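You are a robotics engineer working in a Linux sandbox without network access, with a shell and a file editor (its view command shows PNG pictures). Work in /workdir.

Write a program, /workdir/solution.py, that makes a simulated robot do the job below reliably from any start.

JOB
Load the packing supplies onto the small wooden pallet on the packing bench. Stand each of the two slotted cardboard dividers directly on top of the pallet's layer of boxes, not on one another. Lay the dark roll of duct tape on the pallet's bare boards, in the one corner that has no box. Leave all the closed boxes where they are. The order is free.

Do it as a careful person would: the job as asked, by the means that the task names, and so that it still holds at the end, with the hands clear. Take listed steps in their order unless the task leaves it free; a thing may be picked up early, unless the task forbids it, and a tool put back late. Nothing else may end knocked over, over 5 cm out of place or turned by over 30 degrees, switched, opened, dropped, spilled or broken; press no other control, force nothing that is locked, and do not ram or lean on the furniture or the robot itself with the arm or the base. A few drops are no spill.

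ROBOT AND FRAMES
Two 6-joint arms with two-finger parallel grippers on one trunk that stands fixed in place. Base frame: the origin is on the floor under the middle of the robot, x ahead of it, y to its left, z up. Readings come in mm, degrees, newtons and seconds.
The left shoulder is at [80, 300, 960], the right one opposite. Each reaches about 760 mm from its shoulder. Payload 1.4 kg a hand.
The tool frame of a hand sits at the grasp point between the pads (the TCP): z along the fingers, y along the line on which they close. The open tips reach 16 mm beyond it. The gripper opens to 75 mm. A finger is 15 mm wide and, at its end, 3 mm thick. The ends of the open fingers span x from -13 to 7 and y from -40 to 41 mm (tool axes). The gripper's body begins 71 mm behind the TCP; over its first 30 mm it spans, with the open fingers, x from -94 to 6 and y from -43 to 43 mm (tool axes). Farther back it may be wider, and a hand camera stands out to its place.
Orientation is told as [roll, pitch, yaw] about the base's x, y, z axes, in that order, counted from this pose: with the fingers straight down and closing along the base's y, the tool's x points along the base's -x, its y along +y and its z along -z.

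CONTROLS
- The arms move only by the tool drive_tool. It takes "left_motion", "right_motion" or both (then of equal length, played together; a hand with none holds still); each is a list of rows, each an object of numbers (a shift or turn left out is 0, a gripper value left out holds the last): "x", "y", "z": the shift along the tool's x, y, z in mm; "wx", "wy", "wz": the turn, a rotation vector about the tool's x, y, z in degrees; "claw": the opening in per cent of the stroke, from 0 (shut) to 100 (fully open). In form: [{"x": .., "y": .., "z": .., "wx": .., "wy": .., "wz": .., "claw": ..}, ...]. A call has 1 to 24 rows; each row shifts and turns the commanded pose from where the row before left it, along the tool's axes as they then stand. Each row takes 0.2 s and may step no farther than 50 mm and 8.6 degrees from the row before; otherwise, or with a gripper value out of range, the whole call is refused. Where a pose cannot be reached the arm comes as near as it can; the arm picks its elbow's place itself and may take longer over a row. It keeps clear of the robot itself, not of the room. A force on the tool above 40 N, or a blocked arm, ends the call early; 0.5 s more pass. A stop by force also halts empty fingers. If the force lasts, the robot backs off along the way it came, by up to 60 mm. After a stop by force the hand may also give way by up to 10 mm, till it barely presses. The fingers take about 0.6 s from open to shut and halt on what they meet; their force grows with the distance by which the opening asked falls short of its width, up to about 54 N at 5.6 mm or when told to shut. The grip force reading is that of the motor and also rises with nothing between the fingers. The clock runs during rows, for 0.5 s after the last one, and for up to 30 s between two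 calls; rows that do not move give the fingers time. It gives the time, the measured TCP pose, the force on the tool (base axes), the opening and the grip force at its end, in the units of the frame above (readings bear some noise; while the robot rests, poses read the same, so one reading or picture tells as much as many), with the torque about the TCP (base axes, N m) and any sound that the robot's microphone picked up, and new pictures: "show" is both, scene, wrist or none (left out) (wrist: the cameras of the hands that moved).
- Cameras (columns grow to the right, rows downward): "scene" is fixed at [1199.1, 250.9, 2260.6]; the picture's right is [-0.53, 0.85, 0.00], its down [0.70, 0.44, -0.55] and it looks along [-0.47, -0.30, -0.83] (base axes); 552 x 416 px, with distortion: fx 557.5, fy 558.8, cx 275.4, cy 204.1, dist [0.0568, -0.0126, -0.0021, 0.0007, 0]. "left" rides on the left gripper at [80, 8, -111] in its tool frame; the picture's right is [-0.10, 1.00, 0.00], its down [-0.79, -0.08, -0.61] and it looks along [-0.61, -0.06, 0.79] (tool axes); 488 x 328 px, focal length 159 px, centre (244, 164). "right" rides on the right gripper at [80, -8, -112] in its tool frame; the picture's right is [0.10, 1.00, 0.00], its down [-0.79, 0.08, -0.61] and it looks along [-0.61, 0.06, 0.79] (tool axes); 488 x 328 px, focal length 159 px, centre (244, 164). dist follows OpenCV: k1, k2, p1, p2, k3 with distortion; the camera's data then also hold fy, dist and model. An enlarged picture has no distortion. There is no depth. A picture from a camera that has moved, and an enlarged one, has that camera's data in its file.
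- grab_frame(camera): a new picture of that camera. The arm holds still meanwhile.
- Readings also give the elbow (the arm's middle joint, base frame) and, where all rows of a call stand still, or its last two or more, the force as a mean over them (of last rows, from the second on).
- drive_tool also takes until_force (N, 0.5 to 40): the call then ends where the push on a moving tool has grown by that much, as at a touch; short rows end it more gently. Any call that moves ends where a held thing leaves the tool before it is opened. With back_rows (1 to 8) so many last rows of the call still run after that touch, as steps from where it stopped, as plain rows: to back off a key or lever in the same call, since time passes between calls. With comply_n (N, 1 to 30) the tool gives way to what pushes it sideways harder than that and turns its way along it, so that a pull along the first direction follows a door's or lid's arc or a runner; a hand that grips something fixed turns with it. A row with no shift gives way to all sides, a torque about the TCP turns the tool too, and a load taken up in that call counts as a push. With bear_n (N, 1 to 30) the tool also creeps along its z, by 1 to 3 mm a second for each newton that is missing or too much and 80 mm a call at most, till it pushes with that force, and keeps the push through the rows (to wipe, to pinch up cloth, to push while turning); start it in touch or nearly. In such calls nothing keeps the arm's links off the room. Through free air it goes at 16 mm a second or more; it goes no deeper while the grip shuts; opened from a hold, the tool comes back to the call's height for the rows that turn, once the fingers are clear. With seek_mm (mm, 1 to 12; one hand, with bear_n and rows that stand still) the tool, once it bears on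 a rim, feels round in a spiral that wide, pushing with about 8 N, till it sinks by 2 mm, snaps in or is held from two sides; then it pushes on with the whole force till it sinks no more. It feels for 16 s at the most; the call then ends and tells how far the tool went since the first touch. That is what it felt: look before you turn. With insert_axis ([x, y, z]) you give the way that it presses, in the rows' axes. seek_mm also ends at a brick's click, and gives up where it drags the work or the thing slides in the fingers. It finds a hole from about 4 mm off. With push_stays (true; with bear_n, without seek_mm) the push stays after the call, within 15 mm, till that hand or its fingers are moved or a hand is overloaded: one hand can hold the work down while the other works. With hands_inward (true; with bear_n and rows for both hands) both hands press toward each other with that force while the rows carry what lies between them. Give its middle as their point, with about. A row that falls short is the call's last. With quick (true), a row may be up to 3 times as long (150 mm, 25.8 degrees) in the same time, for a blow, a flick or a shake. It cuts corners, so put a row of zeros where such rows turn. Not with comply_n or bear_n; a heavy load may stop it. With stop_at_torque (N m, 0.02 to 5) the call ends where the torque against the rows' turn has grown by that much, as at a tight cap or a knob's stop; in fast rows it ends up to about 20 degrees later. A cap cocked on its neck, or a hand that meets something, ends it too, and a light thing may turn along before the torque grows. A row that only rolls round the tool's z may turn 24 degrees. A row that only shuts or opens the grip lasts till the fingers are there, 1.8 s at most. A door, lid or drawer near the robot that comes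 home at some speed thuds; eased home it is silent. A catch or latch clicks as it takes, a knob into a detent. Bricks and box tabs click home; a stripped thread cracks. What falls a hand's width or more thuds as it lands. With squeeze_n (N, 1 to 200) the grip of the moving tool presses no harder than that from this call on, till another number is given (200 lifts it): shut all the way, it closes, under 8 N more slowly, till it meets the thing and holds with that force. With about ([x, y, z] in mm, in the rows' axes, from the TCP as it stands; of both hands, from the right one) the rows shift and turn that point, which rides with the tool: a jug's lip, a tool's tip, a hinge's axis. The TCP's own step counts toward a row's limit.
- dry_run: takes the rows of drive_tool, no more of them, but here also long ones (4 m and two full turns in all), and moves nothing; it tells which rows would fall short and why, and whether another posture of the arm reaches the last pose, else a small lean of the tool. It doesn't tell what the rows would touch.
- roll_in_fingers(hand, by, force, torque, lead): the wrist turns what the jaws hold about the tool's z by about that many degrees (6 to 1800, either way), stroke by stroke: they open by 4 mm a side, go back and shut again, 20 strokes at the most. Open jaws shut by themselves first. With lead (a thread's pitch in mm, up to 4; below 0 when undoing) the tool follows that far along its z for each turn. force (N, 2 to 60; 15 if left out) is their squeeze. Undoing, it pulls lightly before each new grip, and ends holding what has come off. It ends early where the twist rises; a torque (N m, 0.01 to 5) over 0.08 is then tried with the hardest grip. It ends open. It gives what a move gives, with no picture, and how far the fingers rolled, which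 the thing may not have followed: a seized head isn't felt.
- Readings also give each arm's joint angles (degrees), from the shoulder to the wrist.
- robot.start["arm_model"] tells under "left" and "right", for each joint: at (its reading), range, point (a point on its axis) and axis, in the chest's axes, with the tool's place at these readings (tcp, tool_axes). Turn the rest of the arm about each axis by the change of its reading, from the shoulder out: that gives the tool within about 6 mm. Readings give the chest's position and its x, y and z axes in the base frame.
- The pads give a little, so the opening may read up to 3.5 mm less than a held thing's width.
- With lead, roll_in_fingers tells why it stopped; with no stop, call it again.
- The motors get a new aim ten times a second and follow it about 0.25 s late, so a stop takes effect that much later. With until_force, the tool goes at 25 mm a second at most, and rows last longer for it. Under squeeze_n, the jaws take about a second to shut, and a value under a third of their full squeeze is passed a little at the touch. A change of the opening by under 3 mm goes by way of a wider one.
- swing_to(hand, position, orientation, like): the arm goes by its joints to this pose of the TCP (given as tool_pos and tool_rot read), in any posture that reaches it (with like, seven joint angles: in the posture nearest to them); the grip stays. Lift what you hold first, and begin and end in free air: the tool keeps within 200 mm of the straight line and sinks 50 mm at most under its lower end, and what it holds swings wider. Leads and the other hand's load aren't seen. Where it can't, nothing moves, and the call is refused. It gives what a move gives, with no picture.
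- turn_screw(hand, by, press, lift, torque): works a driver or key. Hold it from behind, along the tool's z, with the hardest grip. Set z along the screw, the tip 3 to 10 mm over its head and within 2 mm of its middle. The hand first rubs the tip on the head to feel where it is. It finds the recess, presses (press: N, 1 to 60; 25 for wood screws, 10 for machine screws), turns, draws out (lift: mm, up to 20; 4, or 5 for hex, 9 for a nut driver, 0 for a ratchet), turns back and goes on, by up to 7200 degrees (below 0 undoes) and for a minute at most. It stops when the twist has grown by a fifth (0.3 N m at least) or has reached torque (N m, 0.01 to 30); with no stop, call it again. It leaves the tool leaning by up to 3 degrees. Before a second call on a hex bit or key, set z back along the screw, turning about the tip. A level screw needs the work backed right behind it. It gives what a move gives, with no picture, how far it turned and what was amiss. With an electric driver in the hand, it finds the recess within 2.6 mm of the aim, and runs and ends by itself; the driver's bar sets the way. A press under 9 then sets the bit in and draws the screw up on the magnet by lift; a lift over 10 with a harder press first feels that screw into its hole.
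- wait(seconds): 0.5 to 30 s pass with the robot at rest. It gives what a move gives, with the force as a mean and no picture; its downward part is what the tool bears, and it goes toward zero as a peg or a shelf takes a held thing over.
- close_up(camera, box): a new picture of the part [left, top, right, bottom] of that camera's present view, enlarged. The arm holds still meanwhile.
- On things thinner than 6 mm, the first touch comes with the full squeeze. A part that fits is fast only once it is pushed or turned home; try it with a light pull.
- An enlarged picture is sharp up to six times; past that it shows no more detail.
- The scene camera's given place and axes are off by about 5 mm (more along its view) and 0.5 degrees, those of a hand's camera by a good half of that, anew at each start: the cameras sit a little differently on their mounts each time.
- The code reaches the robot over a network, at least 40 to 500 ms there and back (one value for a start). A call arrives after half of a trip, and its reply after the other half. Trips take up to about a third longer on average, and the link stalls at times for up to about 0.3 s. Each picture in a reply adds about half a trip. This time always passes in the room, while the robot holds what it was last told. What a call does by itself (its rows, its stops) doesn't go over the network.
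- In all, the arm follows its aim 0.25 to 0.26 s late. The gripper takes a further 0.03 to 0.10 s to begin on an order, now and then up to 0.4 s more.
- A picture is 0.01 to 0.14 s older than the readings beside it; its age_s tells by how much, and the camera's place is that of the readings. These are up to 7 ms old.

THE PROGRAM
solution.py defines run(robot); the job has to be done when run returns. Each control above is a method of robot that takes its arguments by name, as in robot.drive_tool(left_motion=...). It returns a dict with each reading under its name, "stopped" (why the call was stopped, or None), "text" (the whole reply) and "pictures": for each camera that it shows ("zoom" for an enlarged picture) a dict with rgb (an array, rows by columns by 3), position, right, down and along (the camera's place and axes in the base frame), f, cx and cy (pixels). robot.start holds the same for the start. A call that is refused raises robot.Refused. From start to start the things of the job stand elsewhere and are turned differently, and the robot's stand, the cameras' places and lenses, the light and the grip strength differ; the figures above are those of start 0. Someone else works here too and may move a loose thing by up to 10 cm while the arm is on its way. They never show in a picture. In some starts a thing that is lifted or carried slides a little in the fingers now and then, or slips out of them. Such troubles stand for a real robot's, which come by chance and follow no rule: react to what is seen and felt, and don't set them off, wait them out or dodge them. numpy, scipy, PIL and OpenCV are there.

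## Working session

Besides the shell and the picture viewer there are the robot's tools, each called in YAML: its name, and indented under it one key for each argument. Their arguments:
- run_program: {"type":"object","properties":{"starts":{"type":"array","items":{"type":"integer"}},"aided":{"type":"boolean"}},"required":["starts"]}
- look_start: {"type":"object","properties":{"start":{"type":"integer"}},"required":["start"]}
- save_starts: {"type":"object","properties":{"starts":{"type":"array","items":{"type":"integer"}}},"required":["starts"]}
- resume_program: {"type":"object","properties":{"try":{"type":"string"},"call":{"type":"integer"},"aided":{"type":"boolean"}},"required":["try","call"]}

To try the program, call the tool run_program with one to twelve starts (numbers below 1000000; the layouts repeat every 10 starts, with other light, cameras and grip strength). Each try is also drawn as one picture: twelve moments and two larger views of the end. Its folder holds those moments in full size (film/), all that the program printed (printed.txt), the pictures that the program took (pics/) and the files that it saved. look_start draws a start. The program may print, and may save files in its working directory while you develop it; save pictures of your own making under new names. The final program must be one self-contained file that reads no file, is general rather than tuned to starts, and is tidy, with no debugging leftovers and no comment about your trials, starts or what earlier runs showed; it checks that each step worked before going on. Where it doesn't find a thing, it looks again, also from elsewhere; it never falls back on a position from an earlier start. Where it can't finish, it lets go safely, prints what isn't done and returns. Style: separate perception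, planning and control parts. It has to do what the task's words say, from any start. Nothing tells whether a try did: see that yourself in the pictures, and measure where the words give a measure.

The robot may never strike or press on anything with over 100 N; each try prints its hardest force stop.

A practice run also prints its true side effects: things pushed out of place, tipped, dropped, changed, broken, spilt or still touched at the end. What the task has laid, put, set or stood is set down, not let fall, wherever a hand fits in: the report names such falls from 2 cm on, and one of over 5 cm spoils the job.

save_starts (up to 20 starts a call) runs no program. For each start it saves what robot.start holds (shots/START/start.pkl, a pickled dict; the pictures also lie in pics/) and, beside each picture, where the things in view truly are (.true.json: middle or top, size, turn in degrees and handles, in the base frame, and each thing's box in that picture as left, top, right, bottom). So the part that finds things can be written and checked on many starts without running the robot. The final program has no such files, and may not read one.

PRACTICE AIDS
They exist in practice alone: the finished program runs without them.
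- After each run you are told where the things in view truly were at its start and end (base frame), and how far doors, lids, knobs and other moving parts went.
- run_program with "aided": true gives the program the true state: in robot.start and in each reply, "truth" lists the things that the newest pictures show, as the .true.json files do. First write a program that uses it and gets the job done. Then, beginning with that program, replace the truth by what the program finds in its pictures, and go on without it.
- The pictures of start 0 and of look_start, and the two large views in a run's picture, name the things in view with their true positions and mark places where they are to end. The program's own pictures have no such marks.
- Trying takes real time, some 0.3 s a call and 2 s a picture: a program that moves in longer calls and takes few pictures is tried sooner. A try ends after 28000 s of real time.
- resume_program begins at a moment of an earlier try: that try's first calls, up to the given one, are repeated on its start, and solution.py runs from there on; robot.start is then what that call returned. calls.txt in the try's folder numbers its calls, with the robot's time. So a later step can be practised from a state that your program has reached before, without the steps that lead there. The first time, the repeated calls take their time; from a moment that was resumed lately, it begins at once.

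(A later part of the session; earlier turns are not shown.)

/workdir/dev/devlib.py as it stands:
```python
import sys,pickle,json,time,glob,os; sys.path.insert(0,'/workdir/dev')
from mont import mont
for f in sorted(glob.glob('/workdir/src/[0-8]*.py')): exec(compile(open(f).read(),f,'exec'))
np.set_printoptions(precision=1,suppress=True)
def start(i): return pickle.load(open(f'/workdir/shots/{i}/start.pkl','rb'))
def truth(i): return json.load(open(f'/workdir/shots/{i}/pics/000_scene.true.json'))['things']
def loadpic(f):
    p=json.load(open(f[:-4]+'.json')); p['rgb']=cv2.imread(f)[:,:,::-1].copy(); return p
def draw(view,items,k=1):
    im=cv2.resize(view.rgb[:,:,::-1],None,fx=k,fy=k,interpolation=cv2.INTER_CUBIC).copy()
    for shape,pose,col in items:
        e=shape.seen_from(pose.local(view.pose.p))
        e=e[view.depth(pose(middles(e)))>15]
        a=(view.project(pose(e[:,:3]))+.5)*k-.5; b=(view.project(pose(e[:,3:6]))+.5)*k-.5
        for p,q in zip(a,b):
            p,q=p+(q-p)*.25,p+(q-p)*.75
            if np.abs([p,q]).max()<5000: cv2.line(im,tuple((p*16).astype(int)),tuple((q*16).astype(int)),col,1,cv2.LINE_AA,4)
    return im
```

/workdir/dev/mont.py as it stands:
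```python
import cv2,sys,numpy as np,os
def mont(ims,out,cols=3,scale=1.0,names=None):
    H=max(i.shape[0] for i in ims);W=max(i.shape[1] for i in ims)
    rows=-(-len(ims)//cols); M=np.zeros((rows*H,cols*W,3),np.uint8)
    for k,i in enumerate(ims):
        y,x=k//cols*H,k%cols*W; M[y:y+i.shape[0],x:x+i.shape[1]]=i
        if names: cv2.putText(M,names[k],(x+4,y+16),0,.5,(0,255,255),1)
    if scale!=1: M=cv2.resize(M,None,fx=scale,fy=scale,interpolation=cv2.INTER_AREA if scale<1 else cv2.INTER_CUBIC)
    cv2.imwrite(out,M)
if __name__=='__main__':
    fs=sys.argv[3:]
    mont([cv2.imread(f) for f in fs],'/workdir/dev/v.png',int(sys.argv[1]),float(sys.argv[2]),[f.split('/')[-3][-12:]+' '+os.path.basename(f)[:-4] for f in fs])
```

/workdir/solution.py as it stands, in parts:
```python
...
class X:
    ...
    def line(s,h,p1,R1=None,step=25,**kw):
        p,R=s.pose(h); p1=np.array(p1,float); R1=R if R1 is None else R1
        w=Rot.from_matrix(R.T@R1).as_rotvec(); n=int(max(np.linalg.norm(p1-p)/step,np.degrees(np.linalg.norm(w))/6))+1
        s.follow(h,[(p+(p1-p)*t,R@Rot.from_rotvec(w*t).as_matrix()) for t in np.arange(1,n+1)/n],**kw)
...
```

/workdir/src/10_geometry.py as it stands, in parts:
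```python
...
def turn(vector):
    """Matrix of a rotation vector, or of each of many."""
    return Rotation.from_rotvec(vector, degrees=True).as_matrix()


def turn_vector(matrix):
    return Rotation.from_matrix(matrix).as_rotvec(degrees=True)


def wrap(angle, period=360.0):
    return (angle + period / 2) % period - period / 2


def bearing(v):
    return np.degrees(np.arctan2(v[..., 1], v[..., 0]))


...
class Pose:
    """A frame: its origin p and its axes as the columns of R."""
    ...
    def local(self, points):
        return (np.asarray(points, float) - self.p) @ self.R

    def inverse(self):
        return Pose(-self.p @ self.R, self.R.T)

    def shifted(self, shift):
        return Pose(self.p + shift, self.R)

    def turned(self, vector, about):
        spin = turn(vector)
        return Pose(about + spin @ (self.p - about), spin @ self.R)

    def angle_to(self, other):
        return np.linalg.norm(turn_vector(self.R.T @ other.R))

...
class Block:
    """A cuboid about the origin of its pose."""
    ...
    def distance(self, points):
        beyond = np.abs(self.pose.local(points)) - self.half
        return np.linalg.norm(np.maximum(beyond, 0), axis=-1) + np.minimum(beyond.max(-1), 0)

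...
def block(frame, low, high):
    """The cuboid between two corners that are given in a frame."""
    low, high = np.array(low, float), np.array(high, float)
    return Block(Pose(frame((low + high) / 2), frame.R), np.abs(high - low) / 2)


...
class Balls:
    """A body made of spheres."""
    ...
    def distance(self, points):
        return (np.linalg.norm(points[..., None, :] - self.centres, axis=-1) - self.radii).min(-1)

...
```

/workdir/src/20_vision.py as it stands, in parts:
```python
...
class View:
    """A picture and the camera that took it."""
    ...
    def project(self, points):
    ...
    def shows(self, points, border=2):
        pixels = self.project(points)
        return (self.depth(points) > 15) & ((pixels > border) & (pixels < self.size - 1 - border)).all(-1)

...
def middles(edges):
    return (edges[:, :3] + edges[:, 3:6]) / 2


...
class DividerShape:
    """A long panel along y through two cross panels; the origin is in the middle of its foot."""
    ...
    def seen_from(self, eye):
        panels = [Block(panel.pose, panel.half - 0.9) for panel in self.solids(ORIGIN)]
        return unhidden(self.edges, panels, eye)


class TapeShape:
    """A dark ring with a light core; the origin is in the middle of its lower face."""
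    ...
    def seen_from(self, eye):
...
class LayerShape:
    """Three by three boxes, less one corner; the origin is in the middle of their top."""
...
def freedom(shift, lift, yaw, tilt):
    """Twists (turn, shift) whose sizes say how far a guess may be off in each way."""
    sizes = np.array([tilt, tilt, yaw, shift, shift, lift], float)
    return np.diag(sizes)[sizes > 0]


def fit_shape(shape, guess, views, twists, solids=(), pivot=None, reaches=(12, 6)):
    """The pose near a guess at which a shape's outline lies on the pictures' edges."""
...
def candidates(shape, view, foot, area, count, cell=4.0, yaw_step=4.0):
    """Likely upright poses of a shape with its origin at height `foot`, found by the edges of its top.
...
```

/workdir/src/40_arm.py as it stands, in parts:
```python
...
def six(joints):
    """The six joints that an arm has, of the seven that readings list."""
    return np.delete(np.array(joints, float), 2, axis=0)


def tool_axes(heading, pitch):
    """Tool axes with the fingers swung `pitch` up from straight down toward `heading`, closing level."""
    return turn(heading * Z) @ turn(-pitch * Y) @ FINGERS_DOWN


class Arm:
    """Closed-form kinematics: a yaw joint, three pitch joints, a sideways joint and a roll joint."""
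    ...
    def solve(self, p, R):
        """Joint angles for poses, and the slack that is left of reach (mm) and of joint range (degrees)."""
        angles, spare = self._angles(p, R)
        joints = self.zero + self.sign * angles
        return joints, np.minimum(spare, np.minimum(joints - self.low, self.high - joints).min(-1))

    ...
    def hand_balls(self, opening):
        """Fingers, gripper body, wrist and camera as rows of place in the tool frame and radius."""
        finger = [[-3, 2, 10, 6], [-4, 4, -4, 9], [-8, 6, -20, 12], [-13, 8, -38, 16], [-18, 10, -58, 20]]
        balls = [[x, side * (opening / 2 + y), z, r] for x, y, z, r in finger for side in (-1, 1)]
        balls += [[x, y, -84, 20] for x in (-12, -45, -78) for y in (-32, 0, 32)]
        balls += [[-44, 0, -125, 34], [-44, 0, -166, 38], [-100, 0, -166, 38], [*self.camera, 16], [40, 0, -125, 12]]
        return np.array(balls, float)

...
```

View /workdir/dev/v.png

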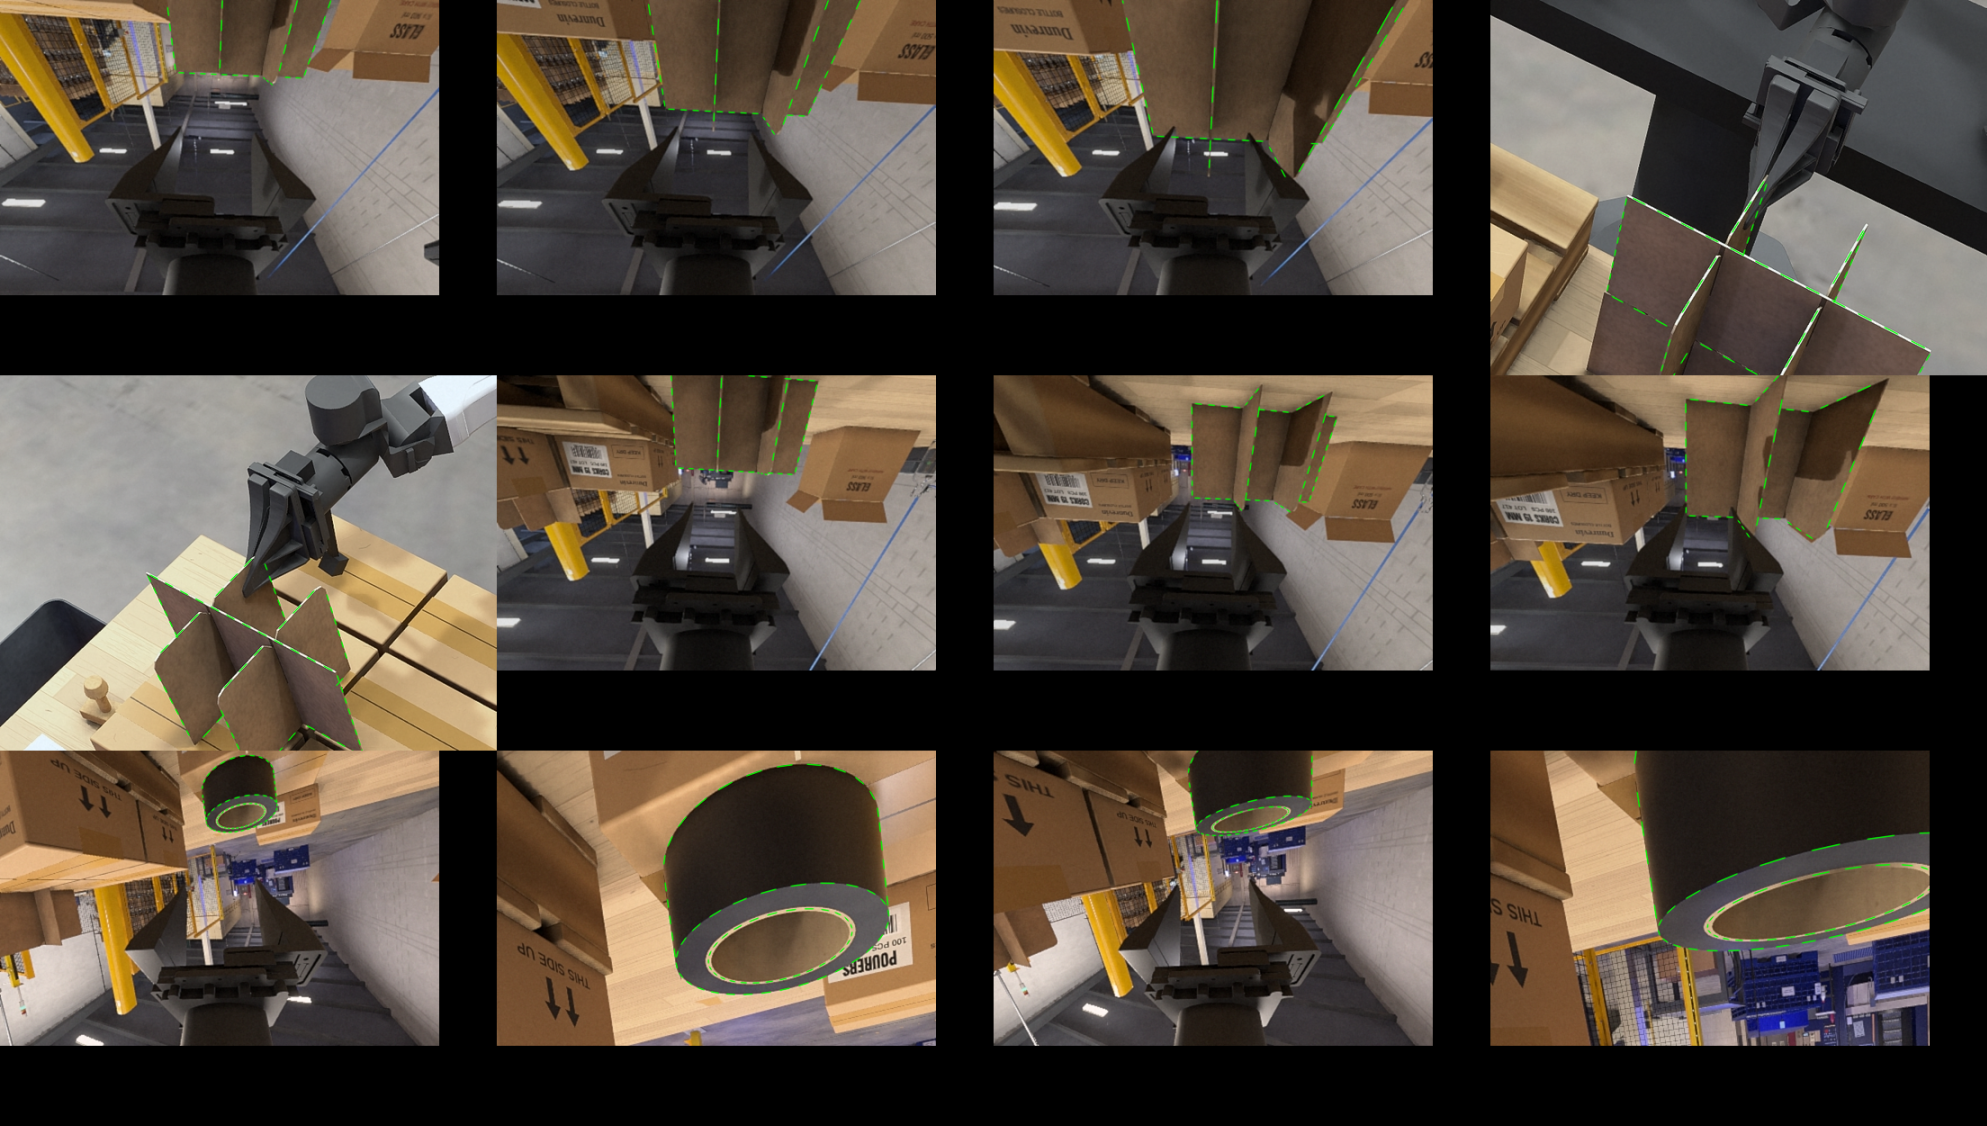

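```bash
cd /workdir; cat > src/30_world.py <<'EOF'
# ======================================================================================
# Perception: what stands where
# ======================================================================================

DIVIDER_SHAPE, TAPE_SHAPE = DividerShape(), TapeShape()


@dataclass(eq=False)
class Thing:
    name: str
    shape: object
    pose: Pose

    def solids(self):
        return self.shape.solids(self.pose)


class Pallet:
    """The pallet with its layer of boxes, and the bench that it stands on."""

    def __init__(self, shape, pose):
        self.shape, self.pose = shape, pose

    @property
    def top(self):
        return self.pose.p[2]

    @property
    def boards(self):
        return self.top - BOX[2]

    @property
    def bench(self):
        return self.boards - PALLET[2]

    @property
    def corner(self):
        """The middle of the free corner, on the boards."""
        return self.pose([*(self.shape.free * BOX_PITCH), -BOX[2]])

    def boxes(self):
        """The layer as two overlapping blocks that leave out the free corner."""
        free, outer = np.array(self.shape.free), BOX_PITCH + BOX[:2] / 2
        ends = (np.where(np.arange(2) == axis, BOX[:2] / 2, outer) * free for axis in (0, 1))
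        return [block(self.pose, [*(-outer * free), -BOX[2]], [*end, 0]) for end in ends]

    def solids(self):
        x, y, _ = PALLET / 2
        under = self.bench - self.top
        bench = block(self.pose, [-x - 50, -1500, under - 60], [1200, 1500, under])
        return self.boxes() + [block(self.pose, [-x, -y, under], [x, y, -BOX[2]]), bench]

    def margin_on_layer(self, pose):
        """How far inside the layer's outline a divider's foot is."""
        foot = DIVIDER_SHAPE.edges[DIVIDER_SHAPE.edges[:, 2] + DIVIDER_SHAPE.edges[:, 5] == 0]
        points = pose(np.vstack([foot[:, :3], foot[:, 3:6]]))
        return -np.min([Block(box.pose, box.half + 1e3 * Z).distance(points) for box in self.boxes()], 0).max()

    def holds(self, thing):
        """Whether a thing rests where the job wants it."""
        if thing.pose.tilt > 6:
            return False
        if thing.shape is DIVIDER_SHAPE:
            return abs(thing.pose.p[2] - self.top) < 15 and self.margin_on_layer(thing.pose) > 0
        off = np.abs((thing.pose.p - self.corner) @ self.pose.R)
        return bool((off < [20, 45, 15]).all())


class Eyes:
    """Finds things with the scene camera and the hands' cameras."""

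    def __init__(self, robot, hands):
        self.robot, self.hands = robot, hands
        self.correction = ORIGIN  # takes the scene camera from its stated place to its true one
        self.scene_picture = robot.start["pictures"]["scene"]

    def _arms(self):
        return [hand.body() for hand in self.hands]

    def _scene(self):
        self.scene_picture = self.robot.grab_frame(camera="scene")["pictures"]["scene"]
        return View(self.scene_picture, self.correction)

    def _close_up(self, points, margin):
        """The scene camera's close-up of some points, with `margin` mm round them."""
        whole = View(self.scene_picture, self.correction)
        window = whole.window(points, margin * whole.focal[0] / whole.depth(points).mean())
        return View(self.robot.close_up(camera="scene", box=window)["pictures"]["zoom"], self.correction)

    def find_pallet(self):
        """The pallet, or None. Levels the scene camera by the layer of boxes."""
        view, arms, area = self._scene(), self._arms(), [[350, -650], [950, 650]]
        found = [candidates(LayerShape(), view, top, area, 1, cell=6.0, yaw_step=3.0)[0] for top in range(870, 1300, 40)]
        guess = max(found, key=lambda pair: pair[0])[1]
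        shapes = [LayerShape((i, j)) for i in (-1, 1) for j in (-1, 1)]
        fits = [fit_shape(shape, guess, [view], freedom(15, 25, 2, 0), arms, reaches=(8, 4)) for shape in shapes]
        shape, fit = max(zip(shapes, fits), key=lambda pair: pair[1].support)
        if fit.support < 0.55:
            return None
        points = fit.pose(middles(shape.edges))
        halves = [points[middles(shape.edges)[:, 1] * side > -20] for side in (-1, 1)]
        views = [self._close_up(half, 15) for half in halves]
        fit = fit_shape(shape, fit.pose, views, freedom(4, 8, 0.5, 0.4), arms, reaches=(8,))
        level = Pose.upright(fit.pose.p, fit.pose.yaw)
        self.correction = level @ fit.pose.inverse() @ self.correction
        return Pallet(shape, level)

    def tie_to_hand(self, pallet, hand):
        """Shifts the scene camera's place so that it agrees with a hand's camera on where the pallet is."""
        fit = self.sight(hand, pallet.shape, pallet.pose, shift=12)
        if fit.support < 0.45:
            return False
        shift = hand.pose.p + pallet.pose.R @ fit.pose.R.T @ (fit.pose.p - hand.pose.p) - pallet.pose.p
        if np.linalg.norm(shift) > 50:
            return False
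        self.correction, pallet.pose = self.correction.shifted(shift), pallet.pose.shifted(shift)
        return True

    def measure(self, shape, guess, solids, twists, reaches=(16, 6), pivot=None):
        """Fits a shape in a close-up of the scene camera."""
        view = self._close_up(guess(middles(shape.edges)), 25)
        return fit_shape(shape, guess, [view], twists, [*solids, *self._arms()], pivot, reaches)

    def _search(self, shape, view, feet, solids, wanted, least):
        """Up to `wanted` upright things of a shape at any of these heights, each confirmed in a close-up."""
        area = [[280, -750], [1050, 750]]
        guesses = [(score, fit_shape(shape, pose, [view], freedom(6, 3, 3 if shape.symmetry else 0, 0),
                                     [*solids, *self._arms()], reaches=(5,)))
                   for foot in feet for score, pose in candidates(shape, view, foot, area, 3)]
        guesses.sort(key=lambda pair: -pair[0] - pair[1].support)
        found, tried = [], []
        for _, rough in guesses:
            if len(found) == wanted or len(tried) == wanted + 2 or rough.support < 0.7 * least:
                break
            top = view.project(rough.pose(shape.height * Z))
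            if any(np.linalg.norm(top - view.project(pose(shape.height * Z))) < 28 for pose in found):
                continue
            tried.append(rough)
            others = [solid for pose in found for solid in shape.solids(pose)]
            fit = self.measure(shape, rough.pose, [*solids, *others], freedom(4, 5, 1.5 if shape.symmetry else 0, 1))
            debug("search", type(shape).__name__, rough.pose.p, rough.support, fit)
            if fit.support > least and fit.count > 25:
                found.append(fit.pose)
        return found

    def survey(self, pallet):
        """The dividers and the tape, as far as the scene camera shows them."""
        view, solids = self._scene(), pallet.boxes()
        feet = [pallet.bench, pallet.bench + DIVIDER[2], pallet.top]
        things = [Thing("divider", DIVIDER_SHAPE, pose) for pose in self._search(DIVIDER_SHAPE, view, feet, solids, 2, 0.62)]
        solids = solids + [solid for thing in things for solid in thing.solids()]
        feet = [pallet.bench, pallet.bench + BOX[2], pallet.boards, pallet.top]
        return things + [Thing("tape", TAPE_SHAPE, pose) for pose in self._search(TAPE_SHAPE, view, feet, solids, 1, 0.6)]

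    def sight(self, hand, shape, guess, shift=6.0, lean=3.5, solids=()):
        """Fits a shape in a hand's camera, which may be turned about the tool's place by some degrees."""
        straighten = hand.pose @ hand.read.inverse()
        views = [View(self.robot.grab_frame(camera=hand.side)["pictures"][hand.side], straighten)]
        twists, solids = freedom(shift, shift, lean, lean), [*solids, hand.fingers()]
        fit = fit_shape(shape, guess, views, twists, solids, hand.pose.p, reaches=(28, 9))
        points = fit.pose(middles(shape.edges))
        points = points[views[0].shows(points)]
        if fit.support > 0.3 and len(points):
            window = views[0].window(points, 8)
            if window[2] - window[0] < 0.7 * views[0].size[0]:
                views.append(View(self.robot.close_up(camera=hand.side, box=window)["pictures"]["zoom"], straighten))
                fit = fit_shape(shape, fit.pose, views, twists / 2, solids, hand.pose.p, reaches=(6,))
        debug_sight(hand, shape, guess, fit, views)
        return fit

    def follow(self, hand, thing, solids):
        """Looks at a resting thing from a hand; updates its pose and the hand's lean. False if it isn't there."""
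        fit = self.sight(hand, thing.shape, thing.pose, solids=solids)
        if fit.support < 0.52 or fit.count < 15:
            return False
        upright = Rotation.align_vectors([thing.pose.R[:, 2]], [fit.pose.R[:, 2]])[0].as_rotvec(degrees=True)
        pose = fit.pose.turned(upright, hand.pose.p)
        if np.linalg.norm(pose.p - thing.pose.p) > 30 or np.linalg.norm(upright) > 12:
            return False
        thing.pose, hand.lean = pose, turn(upright) @ hand.lean
        return True


EOF
cat >> src/40_arm.py <<'EOF'
def straight(start, end, step=15.0, turn_step=4.0):
    """Places and axes along the straight way between two poses, both ends included."""
    spin = turn_vector(end.R @ start.R.T)
    count = int(max(np.linalg.norm(end.p - start.p) / step, np.linalg.norm(spin) / turn_step)) + 1
    shares = np.linspace(0, 1, count + 1)[:, None]
    return start.p + shares * (end.p - start.p), turn(shares * spin) @ start.R


def separation(a, b):
    return np.linalg.norm(a.p - b.p) + 2.5 * a.angle_to(b)


class Space:
    """Where one arm may move: among these solids, with this opening and perhaps a load (points in the tool frame)."""

    def __init__(self, arm, solids, opening, load=None):
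        self.arm, self.solids, self.opening = arm, solids, opening
        self.load = np.zeros((0, 3)) if load is None else load

    def _gaps(self, joints, p, R):
        """For each pose, how far each part of the arm and the load is from the nearest solid."""
        body = self.arm.body(joints, self.opening)
        points = np.concatenate([body.centres, p[..., None, :] + self.load @ np.swapaxes(R, -1, -2)], -2)
        radii = np.concatenate([body.radii, np.zeros(len(self.load))])
        return np.min([solid.distance(points) for solid in self.solids], 0) - radii

    def gaps(self, pose):
        return self._gaps(self.arm.solve(pose.p, pose.R)[0], pose.p, pose.R)

    def route(self, start, goal):
        """The poses to pass on a clear way to the goal, itself included, or None."""
        for margin in (35.0, 20.0, 10.0):
            found = self._route(start, goal, margin)
            if found:
                return found
        return None

    def _route(self, start, goal, margin):
        ends = [(pose, self.gaps(pose), self.arm.slack(pose)) for pose in (start, goal)]

        def clear(a, b):
            p, R = straight(a, b)
            joints, slack = self.arm.solve(p, R)
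            least_gap, least_slack = margin, 4.0
            for pose, gaps, spare in ends:
                away = np.linalg.norm(p - pose.p, axis=1)
                least_gap = np.minimum(least_gap, gaps - 2 + 0.12 * np.maximum(away - 25, 0)[:, None])
                least_slack = np.minimum(least_slack, spare - 0.5 + 0.02 * away)
            if (slack < least_slack).any() or np.abs(np.diff(joints, axis=0)).max() > 14:
                return False
            return bool((self._gaps(joints, p, R) >= least_gap).all())

        if clear(start, goal):
            return [goal]
        stops = sorted(self._stops(start, goal), key=lambda stop: separation(start, stop) + separation(stop, goal))
        firsts, lasts = [], []
        for stop in stops:
            from_start, to_goal = clear(start, stop), clear(stop, goal)
            if from_start and to_goal:
                return [stop, goal]
            firsts += [stop] * from_start
            lasts += [stop] * to_goal
        pairs = sorted(((a, b) for a in firsts[:25] for b in lasts[:25]),
                       key=lambda pair: separation(start, pair[0]) + separation(*pair) + separation(pair[1], goal))
        return next(([a, b, goal] for a, b in pairs[:200] if clear(a, b)), None)

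    def _stops(self, start, goal, count=300):
        """Random poses in reach round the way; a load stays as level as it is at the ends."""
        rng = np.random.default_rng(0)
        shares = rng.uniform(0, 1, (4 * count, 1))
        p = start.p + shares * (goal.p - start.p) + rng.normal([-40, 0, 40], [90, 70, 60], (4 * count, 3))
        R = turn(shares * turn_vector(goal.R @ start.R.T)) @ start.R
        R = turn(rng.normal(0, 12, (4 * count, 1)) * Z) @ R
        if not len(self.load):
            R = R @ turn(rng.normal(0, 12, (4 * count, 1)) * Y)
        return [Pose(p[k], R[k]) for k in np.flatnonzero(self.arm.solve(p, R)[1] > 4)[:count]]


EOF
cat > src/50_plan.py <<'EOF'
# ======================================================================================
# Planning: grips and places
# ======================================================================================

LIFT = 28.0    # straight up after gripping
HOVER = 32.0   # over a place before setting down


@dataclass
class Grip:
    """A way to hold a thing; the poses are the tool's, in the thing's frame."""
    pose: Pose
    approach: list   # the poses before it; the hand looks from each
    opening: float   # mm while it approaches
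    widths: tuple    # least and greatest opening while it holds
    cost: float


def divider_grips():
    """Pinches of a panel's free end, near its top, from the side."""
    ends = [(np.array([side * DIVIDER[0] / 2, cross]), 90 + 90 * side, 0.0)
            for side in (-1, 1) for cross in (-CROSS_PANEL_Y, CROSS_PANEL_Y)]
    ends += [(np.array([0, side * DIVIDER[1] / 2]), -90 * side, 8.0) for side in (-1, 1)]
    for end, heading, cost in ends:
        ahead = turn(heading * Z) @ X
        for depth, height, extra in ((42, 118, 0), (30, 118, 2), (30, 108, 4)):
            for pitch in range(50, 96, 5):
                pose = Pose(np.array([*end, height]) + depth * ahead, tool_axes(heading, pitch))
                approach = [pose.shifted(-(depth + 85) * ahead + 30 * Z), pose.shifted(-(depth + 32) * ahead)]
                yield Grip(pose, approach, 60.0, (0.2, 5.0), cost + extra + 0.1 * abs(pitch - 75))


def tape_grips(heading):
    """Pinches of the roll's wall at its left or right, one finger dipped into the hole, as steep as reach allows."""
    for pitch in range(30, 84, 2):
        slope = np.radians(pitch)
        dip = min(TAPE_DIP, TAPE_CHORD * np.sin(slope) * np.cos(slope))
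        behind, before = dip * np.tan(slope), min(dip / np.tan(slope), 15 * np.cos(slope))
        inner = np.sqrt(HOLE_RADIUS ** 2 - ((behind + before) / 2) ** 2)
        for side in (-1, 1):
            for swing in (0, -8, 8):
                frame = Pose.upright([0, 0, 0], heading + swing)
                lowest = [(behind - before) / 2 + TAPE_FWD, side * (inner + TAPE_RADIUS) / 2, TAPE_HEIGHT - dip]
                pose = frame @ Pose(np.array(lowest), tool_axes(0, pitch)) @ Pose(-FINGER_CORNER, np.eye(3))
                ahead = frame.R[:, 0]
                approach = [pose.shifted(-75 * ahead + 95 * Z), pose.shifted(-20 * ahead + (dip + 22) * Z),
                            pose.shifted((dip + 6) * Z)]
                yield Grip(pose, approach, 58.0, (12.0, 36.0), 1.5 * pitch + 0.05 * abs(swing) + TAPE_SIDE * side)


FINGER_CORNER = np.array([7.0, 0.0, 16.0])  # the corner of a fingertip that is lowest when the tool leans forward
TAPE_DIP, TAPE_CHORD, TAPE_FWD, TAPE_SIDE = 18.0, 42.0, 0.0, 0.5


def outline(shape, held):
    """Points on a held thing, in the tool frame."""
    return held(np.unique(np.vstack([shape.edges[::2, :3], shape.edges[-1:, 3:6]]), axis=0))


@dataclass
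class Move:
    hand: object
    grip: Grip
    place: Pose


class Planner:
    """Chooses the hand, the grip and the place for a thing."""

    def __init__(self, hands, pallet):
        self.hands, self.pallet = hands, pallet
        self.things = []
        self.stands = {}   # what the things were found standing on
        self.side = 1.0    # the end of the pallet at which the supplies wait

    def update(self, things):
        self.things = things
        self.stands.pop("divider", None)
        for thing in things:
            if self.pallet.holds(thing):
                continue
            self.side = np.sign(self.pallet.pose.local(thing.pose.p)[1])
            raised = thing.pose.p[2] - self.pallet.bench
            if thing.shape is DIVIDER_SHAPE and abs(raised - DIVIDER[2]) < 25:
                self.stands["divider"] = DIVIDER_SHAPE.solids(thing.pose.shifted(-DIVIDER[2] * Z))
            elif thing.shape is TAPE_SHAPE and abs(raised - BOX[2]) < 25 and "tape" not in self.stands:
                x, y, _ = BOX / 2 + [15, 50, 0]
                self.stands["tape"] = [block(Pose(thing.pose.p, self.pallet.pose.R), [-x, -y, -raised], [x, y, 0])]

    def solids(self, hand, without=None):
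        """All that a hand has to keep clear of."""
        plate, mast = block(ORIGIN, [-120, -450, 800], [130, 450, 890]), block(ORIGIN, [-50, -30, 800], [10, 30, 2000])
        unsurveyed = block(self.pallet.pose, [-230, self.side * 800, -210], [1200, self.side * 1500, 130])
        return [plate, mast, unsurveyed, *self.pallet.solids(), *(s for stand in self.stands.values() for s in stand),
                *(s for thing in self.things if thing is not without for s in thing.solids()),
                *(other.body() for other in self.hands if other is not hand)]

    def _grips(self, hand, thing, pose):
        """The grips that a hand can make on a thing in this pose, each with its cost, best first."""
        if thing.shape is TAPE_SHAPE:
            grips = tape_grips(bearing(pose.p - hand.arm.base) - pose.yaw)
            enough, least = 4.0, 2.0
        else:
            grips, enough, least = divider_grips(), 25.0, 3.0
        space, usable = Space(hand.arm, self.solids(hand, thing), 60.0), []
        for grip in grips:
            tool = pose @ grip.pose
            poses = [tool, tool.shifted(LIFT * Z), *(pose @ stage for stage in grip.approach)]
            slack = min(hand.arm.slack(each) for each in poses)
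            if slack > least:
                gap = min(space.gaps(each).min() for each in poses)
                if gap > 3:
                    usable.append((grip.cost - 0.4 * min(slack, enough) - 0.3 * min(gap, 20), grip))
        return [grip for _, grip in sorted(usable, key=lambda pair: pair[0])]

    def _layer_places(self, thing):
        """Places for a divider on the boxes, best first; the first divider goes to the far end."""
        placed = [other for other in self.things
                  if other is not thing and other.shape is DIVIDER_SHAPE and self.pallet.holds(other)]
        places = []
        for yaw in (0, 90, -15, 15, -30, 30, -45, 45):
            for x in range(-100, 101, 20):
                for y in range(-200, 201, 10):
                    pose = self.pallet.pose @ Pose.upright([x, y, 0], yaw)
                    margin = self.pallet.margin_on_layer(pose)
                    points = pose(middles(DIVIDER_SHAPE.top) - 20 * Z)
                    gap = min((solid.distance(points).min() for other in placed for solid in other.solids()), default=99)
                    if margin > 8 and gap > 25:
                        room = 0.0 if placed else -0.15 * self.side * y
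                        places.append((min(margin, 26) + 0.4 * min(gap, 70) + room - 0.2 * abs(yaw) - 0.03 * abs(x), pose))
        return [pose for _, pose in sorted(places, key=lambda pair: -pair[0])]

    def _bench_places(self, thing, taker):
        """Places on the bench, beside the pallet, from which another hand can take a thing on."""
        solids = self.solids(taker, thing)
        near = 105 if thing.shape is DIVIDER_SHAPE else 130
        for y in range(390, 640, 30):
            for x in range(-near, 1, 30):
                pose = self.pallet.pose @ Pose.upright([x, self.side * y, self.pallet.bench - self.pallet.top])
                points = pose(middles(thing.shape.edges) * [1, 1, 0.5] + 40 * Z)
                if min(solid.distance(points).min() for solid in solids) > 25 and self._grips(taker, thing, pose):
                    yield pose

    def goals(self, thing):
        if thing.shape is DIVIDER_SHAPE:
            return self._layer_places(thing)
        return [Pose(self.pallet.corner, self.pallet.pose.R)]

    def place_for(self, hand, thing, held, places):
        """The first of these places, turned as suits the hand, at which it can set down what it holds so."""
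        space = Space(hand.arm, self.solids(hand, thing), 50.0)
        period = thing.shape.symmetry
        for place in places:
            options = []
            for yaw in np.arange(0, 360, period or 5):
                pose = place @ Pose.upright([0, 0, 0], yaw)
                tool = pose @ held.inverse()
                poses = [tool, tool.shifted(HOVER * Z)]
                slack = min(hand.arm.slack(each) for each in poses)
                if slack > 6:
                    gap = min(space.gaps(each).min() for each in poses)
                    if gap > 3:
                        askew = abs(wrap(bearing(tool.R[:, 2]) - bearing(tool.p - hand.arm.base)))
                        options.append((min(slack, 20) + min(gap, 25) - 0.2 * askew, pose))
            if options:
                return max(options, key=lambda pair: pair[0])[1]
        return None

    def plan(self, thing):
        """A move that brings a thing to its goal, else one that hands it toward a better grip, else None."""
        grips = [(hand, self._grips(hand, thing, thing.pose)) for hand in self.hands]
        goals = self.goals(thing)
        for places in (goals[:8], goals[8:400:3], None):
            for hand, usable in grips:
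                if places is None and usable:
                    taker = next(other for other in self.hands if other is not hand)
                    places = [pose for pose, _ in zip(self._bench_places(thing, taker), range(6))]
                for grip in usable[:30:3]:
                    place = self.place_for(hand, thing, grip.pose.inverse(), places)
                    if place is not None:
                        return Move(hand, grip, place)
        return None


EOF
cat > src/60_control.py <<'EOF'
# ======================================================================================
# Control
# ======================================================================================

STROKE = 75.0


class Setback(Exception):
    """A step didn't work as meant; the job looks again and goes on from what it sees."""


class Hand:
    """One arm with its gripper. It keeps track of the commanded pose, which the soft joints trail."""

    def __init__(self, robot, side, readings):
        self.robot, self.side, self.readings = robot, side, readings
        self.arm = Arm(robot.start, side)
        self.aim = self.read
        self.lean = np.eye(3)  # turns the tool's axes as read into the true ones

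    def _reading(self, name):
        return self.readings[f"{self.side}_{name}"]

    @property
    def read(self):
        spin = Rotation.from_euler("xyz", self._reading("tool_rot"), degrees=True).as_matrix()
        return Pose(np.array(self._reading("tool_pos"), float), spin @ FINGERS_DOWN)

    @property
    def pose(self):
        return Pose(self.read.p, self.lean @ self.read.R)

    @property
    def opening(self):
        return self._reading("opening")

    def body(self):
        return self.arm.body(six(self._reading("joint angles")), self.opening)

    def fingers(self):
        """The parts of the hand that its own camera has in view."""
        balls = self.arm.hand_balls(self.opening)[:-2]
        return Balls(self.pose(balls[:, :3]), balls[:, 3])

    def as_read(self, pose):
        return Pose(pose.p, self.lean.T @ pose.R)

    def _drive(self, rows, **options):
        reply = self.robot.drive_tool(**{f"{self.side}_motion": rows}, **options)
        self.readings.update(reply)
        if reply["stopped"]:
            self.aim = self.read
            raise Setback(f"the {self.side} hand was stopped: {reply['stopped']}")

    def _steer(self, aim, step):
        """Takes the commanded pose to `aim` along a straight line."""
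        poses = [Pose(p, R) for p, R in zip(*straight(self.aim, aim, step, turn_step=max(step / 4, 2.0)))]
        rows = []
        for a, b in zip(poses, poses[1:]):
            values = (*a.local(b.p), *turn_vector(a.R.T @ b.R))
            rows.append(dict(zip(("x", "y", "z", "wx", "wy", "wz"), map(float, values))))
        for first in range(0, len(rows), 24):
            self._drive(rows[first:first + 24])
        self.aim = aim

    def travel(self, route, step=28.0):
        """Passes through poses, given as the readings would tell them, without fine correction."""
        for pose in route:
            self._steer(pose, step)
            if np.linalg.norm(self.read.p - pose.p) > 30:
                self.aim = self.read
                raise Setback(f"the {self.side} hand fell short of its way")

    def reach(self, pose, within=1.5, tries=4, step=12.0):
        """Goes straight to a true pose and takes up what the joints trail, by 20 mm at most. Gives the miss."""
        target = self.as_read(pose)
        for _ in range(tries):
            lead = self.aim.p - self.read.p
            lead *= min(1.0, 20.0 / max(np.linalg.norm(lead), 1e-6))
            spin = np.clip(turn_vector(self.aim.R @ self.read.R.T), -3, 3)
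            aims = (Pose(target.p + share * lead, turn(share * spin) @ target.R) for share in (1, 0.7, 0.4, 0))
            aim = next((aim for aim in aims if self.arm.slack(aim) > 0), None)
            if aim is None:
                raise Setback(f"the {self.side} hand can't reach that far")
            self._steer(aim, step)
            miss = np.linalg.norm(self.read.p - target.p)
            if miss < within:
                break
        return miss

    def press_down(self, depth, step=4.0):
        """Lowers the command by up to `depth`, till the tool no longer follows it. True if it was held up."""
        heights = [self.read.p[2]]
        for _ in range(int(depth / step)):
            self._steer(self.aim.shifted(-step * Z), step)
            heights.append(self.read.p[2])
            if self.read.p[2] - self.aim.p[2] > 7 and heights[-2] - heights[-1] < 0.6 * step:
                return True
        return False

    def set_opening(self, opening, **options):
        self._drive([{"claw": float(np.clip(100 * opening / STROKE, 0, 100))}], **options)

    def holds(self, widths):
        return widths[0] < self.opening < widths[1] and self._reading("finger_force") > 15


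EOF
cat > src/70_job.py <<'EOF'
# ======================================================================================
# The job
# ======================================================================================

class Job:
    def __init__(self, robot):
        readings = dict(robot.start)
        self.hands = [Hand(robot, side, readings) for side in ("right", "left")]
        self.eyes = Eyes(robot, self.hands)
        self.pallet = self.planner = None
        self.things = []

    def go(self, hand, goal, solids, load=None):
        """Takes a hand along a clear way to a pose, as the readings would tell it."""
        route = Space(hand.arm, solids, hand.opening, load).route(hand.read, goal)
        if route is None:
            raise Setback(f"no clear way for the {hand.side} hand")
        debug("route", hand.side, [r.p.round() for r in route])
        hand.travel(route, 28.0 if load is None else 18.0)

    def park(self, hand, swing=50.0):
        """Takes an empty hand up and aside, out of the scene camera's way."""
        heading = swing * np.sign(hand.arm.base[1])
        goal = Pose(hand.arm.base + turn(heading * Z) @ [310, 0, 280], tool_axes(heading, 72))
        if separation(hand.read, goal) > 40:
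            anything = [block(ORIGIN, [340, -1500, 0], [1500, 1500, 1190])]
            self.go(hand, goal, self.planner.solids(hand) if self.things else anything)
        hand.lean = np.eye(3)

    def find_pallet(self):
        for swing in (50.0, 75.0, 25.0):
            for hand in self.hands:
                self.park(hand, swing)
            self.pallet = self.eyes.find_pallet()
            if self.pallet:
                break
        else:
            raise Setback("the pallet is not to be seen")
        self.planner = Planner(self.hands, self.pallet)
        hand = min(self.hands, key=lambda hand: np.linalg.norm(hand.arm.base - self.pallet.pose.p))
        heading = bearing(self.pallet.pose.p - hand.arm.base)
        for reach, pitch in ((290, 58), (330, 55)):
            lookout = Pose(hand.arm.base + turn(heading * Z) @ [reach, 0, 320], tool_axes(heading, pitch))
            self.go(hand, lookout, self.planner.solids(hand))
            if self.eyes.tie_to_hand(self.pallet, hand):
                break
        self.park(hand)
        debug("pallet", self.pallet.pose.p, self.pallet.pose.yaw, self.pallet.shape.free)

    def survey(self):
        for hand in self.hands:
            self.park(hand)
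        self.things = self.eyes.survey(self.pallet)
        self.planner.update(self.things)

    def pick(self, thing, hand, grip):
        """Closes in on a thing, looking at it from every stage, grips it and lifts it."""
        hand.set_opening(grip.opening)
        self.go(hand, thing.pose @ grip.approach[0], self.planner.solids(hand))
        cover = self.pallet.boxes()
        passed = []
        try:
            for stage in (*grip.approach, grip.pose):
                if passed:
                    hand.reach(thing.pose @ stage, within=3.0, tries=2)
                passed.append(hand.pose)
                if not self.eyes.follow(hand, thing, cover):
                    raise Setback(f"the {thing.name} is not where it was")
            for _ in range(3):
                if np.linalg.norm(hand.pose.p - thing.pose(grip.pose.p)) < 2.0:
                    break
                hand.reach(thing.pose @ grip.pose, within=1.2, tries=3, step=6.0)
                if not self.eyes.follow(hand, thing, cover):
                    raise Setback(f"the {thing.name} is not where it was")
            debug_grip(self, hand, thing, grip)
            hand.set_opening(0)
            debug("grip", hand.opening, hand._reading("finger_force"))
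            if not hand.holds(grip.widths):
                hand.set_opening(grip.opening)
                raise Setback(f"the fingers missed the {thing.name}")
        except Setback:
            for pose in passed[-2::-1]:
                hand.reach(pose, tries=1)
            raise
        held = hand.pose.inverse() @ thing.pose
        hand.reach(hand.pose.shifted(LIFT * Z), within=5.0, tries=2, step=7.0)
        return self.check_hold(thing, hand, grip, held)

    def check_hold(self, thing, hand, grip, held):
        """How a thing now lies in the fingers, as its pose in the tool frame."""
        if not hand.holds(grip.widths):
            raise Setback(f"the {thing.name} slipped out")
        fit = self.eyes.sight(hand, thing.shape, hand.pose @ held, shift=5.0, lean=6.0)
        if fit.support > 0.5 and fit.count >= 15:
            held = hand.pose.inverse() @ fit.pose
        debug("held", hand.opening, (hand.pose @ held).tilt)
        return held

    def set_down(self, thing, hand, grip, held, place):
        """Carries a held thing over its place, levels it by the scene camera, lowers it and lets go."""
        solids = self.planner.solids(hand, thing)
        self.go(hand, hand.as_read((place @ held.inverse()).shifted(HOVER * Z)), solids, outline(thing.shape, held))
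        cover = [s for other in self.things if other is not thing for s in other.solids()] + self.pallet.boxes()
        error = np.zeros(3)
        for height in (HOVER, 12.0):
            held = self.check_hold(thing, hand, grip, held)
            guess = (hand.pose @ held).shifted(error)
            fit = self.eyes.measure(thing.shape, guess, cover, freedom(5, 4, 3, 4), (36, 10), hand.pose.p)
            debug("hover", fit, guess.p)
            if fit.support > 0.55 and fit.count > 25:
                spin = turn_vector(fit.pose.R @ guess.R.T) * ([1, 1, 1] if thing.shape.symmetry else [1, 1, 0])
                hand.lean = turn(spin) @ hand.lean
                error = fit.pose.p - (hand.pose @ held).p
            hand.reach((place @ held.inverse()).shifted(min(height - 20, 0) * 0 * Z + (12.0 if height == HOVER else 4.0) * Z - error), within=2.0, tries=3, step=7.0)
        touched = hand.press_down(36.0)
        debug("down", touched, hand.read.p, hand.aim.p, (hand.pose @ held).p + error, place.p)
        debug_truth(self, thing)
        hand.reach(hand.pose, tries=1)
        hand.set_opening(50.0)
        thing.pose = place
        away = hand.pose.p - place(grip.pose.p)
        for stage in grip.approach[:0:-1]:
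            hand.reach(Pose(place(stage.p) + away, hand.pose.R), within=6.0, tries=2)

    def next_thing(self):
        waiting = [thing for thing in self.things if not self.pallet.holds(thing)]
        return max(waiting, key=lambda thing: (thing.shape is DIVIDER_SHAPE, thing.pose.p[2]), default=None)

    def work(self):
        self.find_pallet()
        for _ in range(8):
            self.survey()
            thing = self.next_thing()
            if thing is None:
                return
            move = self.planner.plan(thing)
            if move is None:
                print("no plan")
                return
            debug("plan", thing.name, thing.pose.p, move.hand.side, move.grip.pose.p, "pitch", 180 - move.grip.pose.tilt, move.place.p, move.place.yaw)
            try:
                held = self.pick(thing, move.hand, move.grip)
                self.set_down(thing, move.hand, move.grip, held, move.place)
            except Setback as setback:
                print(setback)
                if move.hand.holds(move.grip.widths):
                    return


EOF
cat > src/85_debug.py <<'EOF'
import pickle
np.set_printoptions(precision=1, suppress=True)
LOG = []
def fmt(a):
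    if isinstance(a, Fit): return f"<{a.pose.p} yaw {a.pose.yaw:.1f} tilt {a.pose.tilt:.1f} s {a.support:.2f} n {a.count}>"
    if isinstance(a, (float, np.floating)): return f"{a:.2f}"
    if isinstance(a, list): return " ".join(fmt(x) for x in a)
    return str(a)
def debug(*a): print("  ", *[fmt(x) for x in a])
def overlay(view, items):
    im = view.rgb[:, :, ::-1].copy()
    for shape, pose, col in items:
        e = shape.seen_from(pose.local(view.pose.p)); e = e[view.depth(pose(middles(e))) > 15]
        for p, q in zip(view.project(pose(e[:, :3])), view.project(pose(e[:, 3:6]))):
            p, q = p + (q - p) * .25, p + (q - p) * .75
            if np.abs([p, q]).max() < 5000: cv2.line(im, tuple((p * 16).astype(int)), tuple((q * 16).astype(int)), col, 1, cv2.LINE_AA, 4)
    return im
def debug_sight(hand, shape, guess, fit, views):
    k = len(LOG); LOG.append(0)
    debug("sight", k, hand.side, fit, "tcp in thing", fit.pose.local(hand.pose.p), "spin", turn_vector(fit.pose.R @ guess.R.T))
    cv2.imwrite(f"sight{k:02d}.png", overlay(views[0], [(shape, guess, (0, 0, 255)), (shape, fit.pose, (0, 255, 0))]))
def debug_truth(job, thing):
    r = job.eyes.robot.close_up(camera="scene", box=View(job.eyes.scene_picture).window(job.hands[1 if thing.name == "tape" else 0].pose.p[None], 60))
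    if r.get("truth"): debug("TRUE", [(o["centre"], o["yaw"], o["tilt"]) for o in r["truth"] if thing.name in o["name"]])
def debug_grip(job, hand, thing, grip):
    debug("grip miss", thing.pose.local(hand.pose.p) - grip.pose.p, turn_vector(hand.pose.R @ (thing.pose @ grip.pose).R.T))
    debug_truth(job, thing)


EOF
cat > src/90_run.py <<'EOF'
def run(robot):
    Job(robot).work()
EOF
cat > dev/build.sh <<'EOF'
cd /workdir; cat src/[0-9]*.py > solution.py; python3 -m py_compile solution.py
EOF
sh dev/build.sh
cat > dev/t5.py <<'EOF'
from devlib import *
class FR:
    def __init__(s,i): s.start=start(i)
for i in map(int,sys.argv[1:]):
    T=truth(i); r=FR(i); job=Job(r); t0=time.time()
    def setpose(h,P):
        q,_=h.arm.solve(P.p,P.R); h.readings[h.side+'_tool_pos']=P.p; h.readings[h.side+'_tool_rot']=Rotation.from_matrix(P.R@FINGERS_DOWN).as_euler('xyz',degrees=True); h.readings[h.side+'_joint angles']=np.insert(q,2,0)
    for h in job.hands: h.travel=lambda route,step,h=h: setpose(h,route[-1])
    import io,contextlib
    buf=io.StringIO()
    with contextlib.redirect_stdout(buf):
        for h in job.hands: job.park(h)
    pal=np.array([o for o in T if o['name']=='pallet stack'][0]['top'])
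    job.pallet=Pallet(LayerShape((-1,1)),Pose.upright(pal)); job.planner=Planner(job.hands,job.pallet)
    d=np.array([o for o in T if 'divider' in o['name']][0]['centre'])-[0,0,75]; tp=np.array([o for o in T if 'tape' in o['name']][0]['centre'])-[0,0,24]
    th=[Thing('divider',DIVIDER_SHAPE,Pose.upright(d)),Thing('divider',DIVIDER_SHAPE,Pose.upright(d-[0,0,150])),Thing('tape',TAPE_SHAPE,Pose.upright(tp))]
    job.things=th
    for t in th:
        job.planner.update(th); m=job.planner.plan(t)
        if m is None: print(i,t.name,'NONE'); continue
        h=m.hand; tool=t.pose@m.grip.pose; pl=m.place@m.grip.pose; n=[]
        sp=Space(h.arm,job.planner.solids(h),60); r1=sp.route(h.read,t.pose@m.grip.approach[0])
        r2=Space(h.arm,job.planner.solids(h,t),2,outline(t.shape,m.grip.pose.inverse())).route(tool.shifted(LIFT*Z),pl.shifted(HOVER*Z))
        print(i,t.name,h.side,m.grip.pose.p,'pitch',round(180-tool.tilt),'slack',round(h.arm.slack(tool)),round(h.arm.slack(pl)),'->',job.pallet.pose.local(m.place.p)[:2],round(bearing(pl.R[:,2])),r1 and len(r1),r2 and [x.p.round() for x in r2[:-1]],round(time.time()-t0,1))
        t.pose=m.place
EOF
cd dev; python3 t5.py 0 1 2 4 5 7 | sed 's/array//g'
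```

```text
0 divider right [-40. -41. 118.] pitch 85 slack 29 61 -> [   0. -140.] 0 1 [([ 456.,  -95., 1278.])] 1.2
0 divider right [-52. -41. 118.] pitch 75 slack 32 48 -> [ 60. 140.] 0 1 [([ 420.,  156., 1047.]), ([ 420.,  -35., 1264.])] 4.4
0 tape left [-13.2 -42.8  45.3] pitch 66 slack 14 83 -> [-134.  198.] -51 1 [([ 427.,   29., 1228.])] 6.4
1 divider right [-40. -41. 118.] pitch 95 slack 24 66 -> [   0. -140.] 0 2 [([ 456.,  -45., 1278.])] 1.2
1 divider right [-40. -41. 118.] pitch 80 slack 28 48 -> [ 60. 140.] 0 1 [([ 432.,  206., 1047.]), ([ 432.,   15., 1264.])] 4.8
1 tape left [ -6.6 -44.5  44.3] pitch 62 slack 16 78 -> [-134.  198.] -46 1 [([ 431.,   50., 1092.])] 6.4
2 divider right [-40. -41. 118.] pitch 95 slack 24 66 -> [   0. -140.] 0 2 [([ 456.,  -45., 1278.])] 1.3
2 divider right [-40. -41. 118.] pitch 80 slack 28 48 -> [ 60. 140.] 0 1 [([ 432.,  206., 1047.]), ([ 432.,   15., 1264.])] 4.8
2 tape left [ -8.  -44.1  45.3] pitch 66 slack 14 74 -> [-134.  198.] -44 1 [([ 407.,   15., 1203.])] 7.1
4 divider right [-40. -41. 118.] pitch 80 slack 26 58 -> [   0. -140.] 0 2 [([ 406.,  -95., 1278.])] 1.3
4 divider right [-40. -41. 118.] pitch 65 slack 35 31 -> [ 60. 140.] 0 1 [([ 421.,  120., 1091.]), ([ 326.,  -67., 1278.])] 5.2
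4 tape left [-13.3 -43.8  45.1] pitch 54 slack 22 71 -> [-134.  198.] -51 2 [([ 361.,   13., 1083.])] 7.3
5 divider right [-40. -41. 118.] pitch 95 slack 33 63 -> [   0. -140.] 0 1 [([ 506.,  -95., 1278.])] 1.2
5 divider right [-40. -41. 118.] pitch 85 slack 33 40 -> [ 60. 140.] 0 1 [([ 479.,  132., 1215.]), ([ 599., -104., 1235.])] 5.0
5 tape left [ -7.4 -44.2  49.6] pitch 78 slack 15 67 -> [-134.  198.] -46 1 [([ 485.,   11., 1091.])] 6.4
7 divider right [-40. -41. 118.] pitch 95 slack 24 66 -> [   0. -140.] 0 2 [([ 456.,  -45., 1278.])] 1.2
7 divider right [-40. -41. 118.] pitch 80 slack 28 48 -> [ 60. 140.] 0 1 [([ 432.,  206., 1047.]), ([ 432.,   15., 1264.])] 4.6
7 tape left [-12.1 -43.3  44.3] pitch 62 slack 19 79 -> [-134.  198.] -43 1 [([ 418.,   93., 1071.])] 6.2
```

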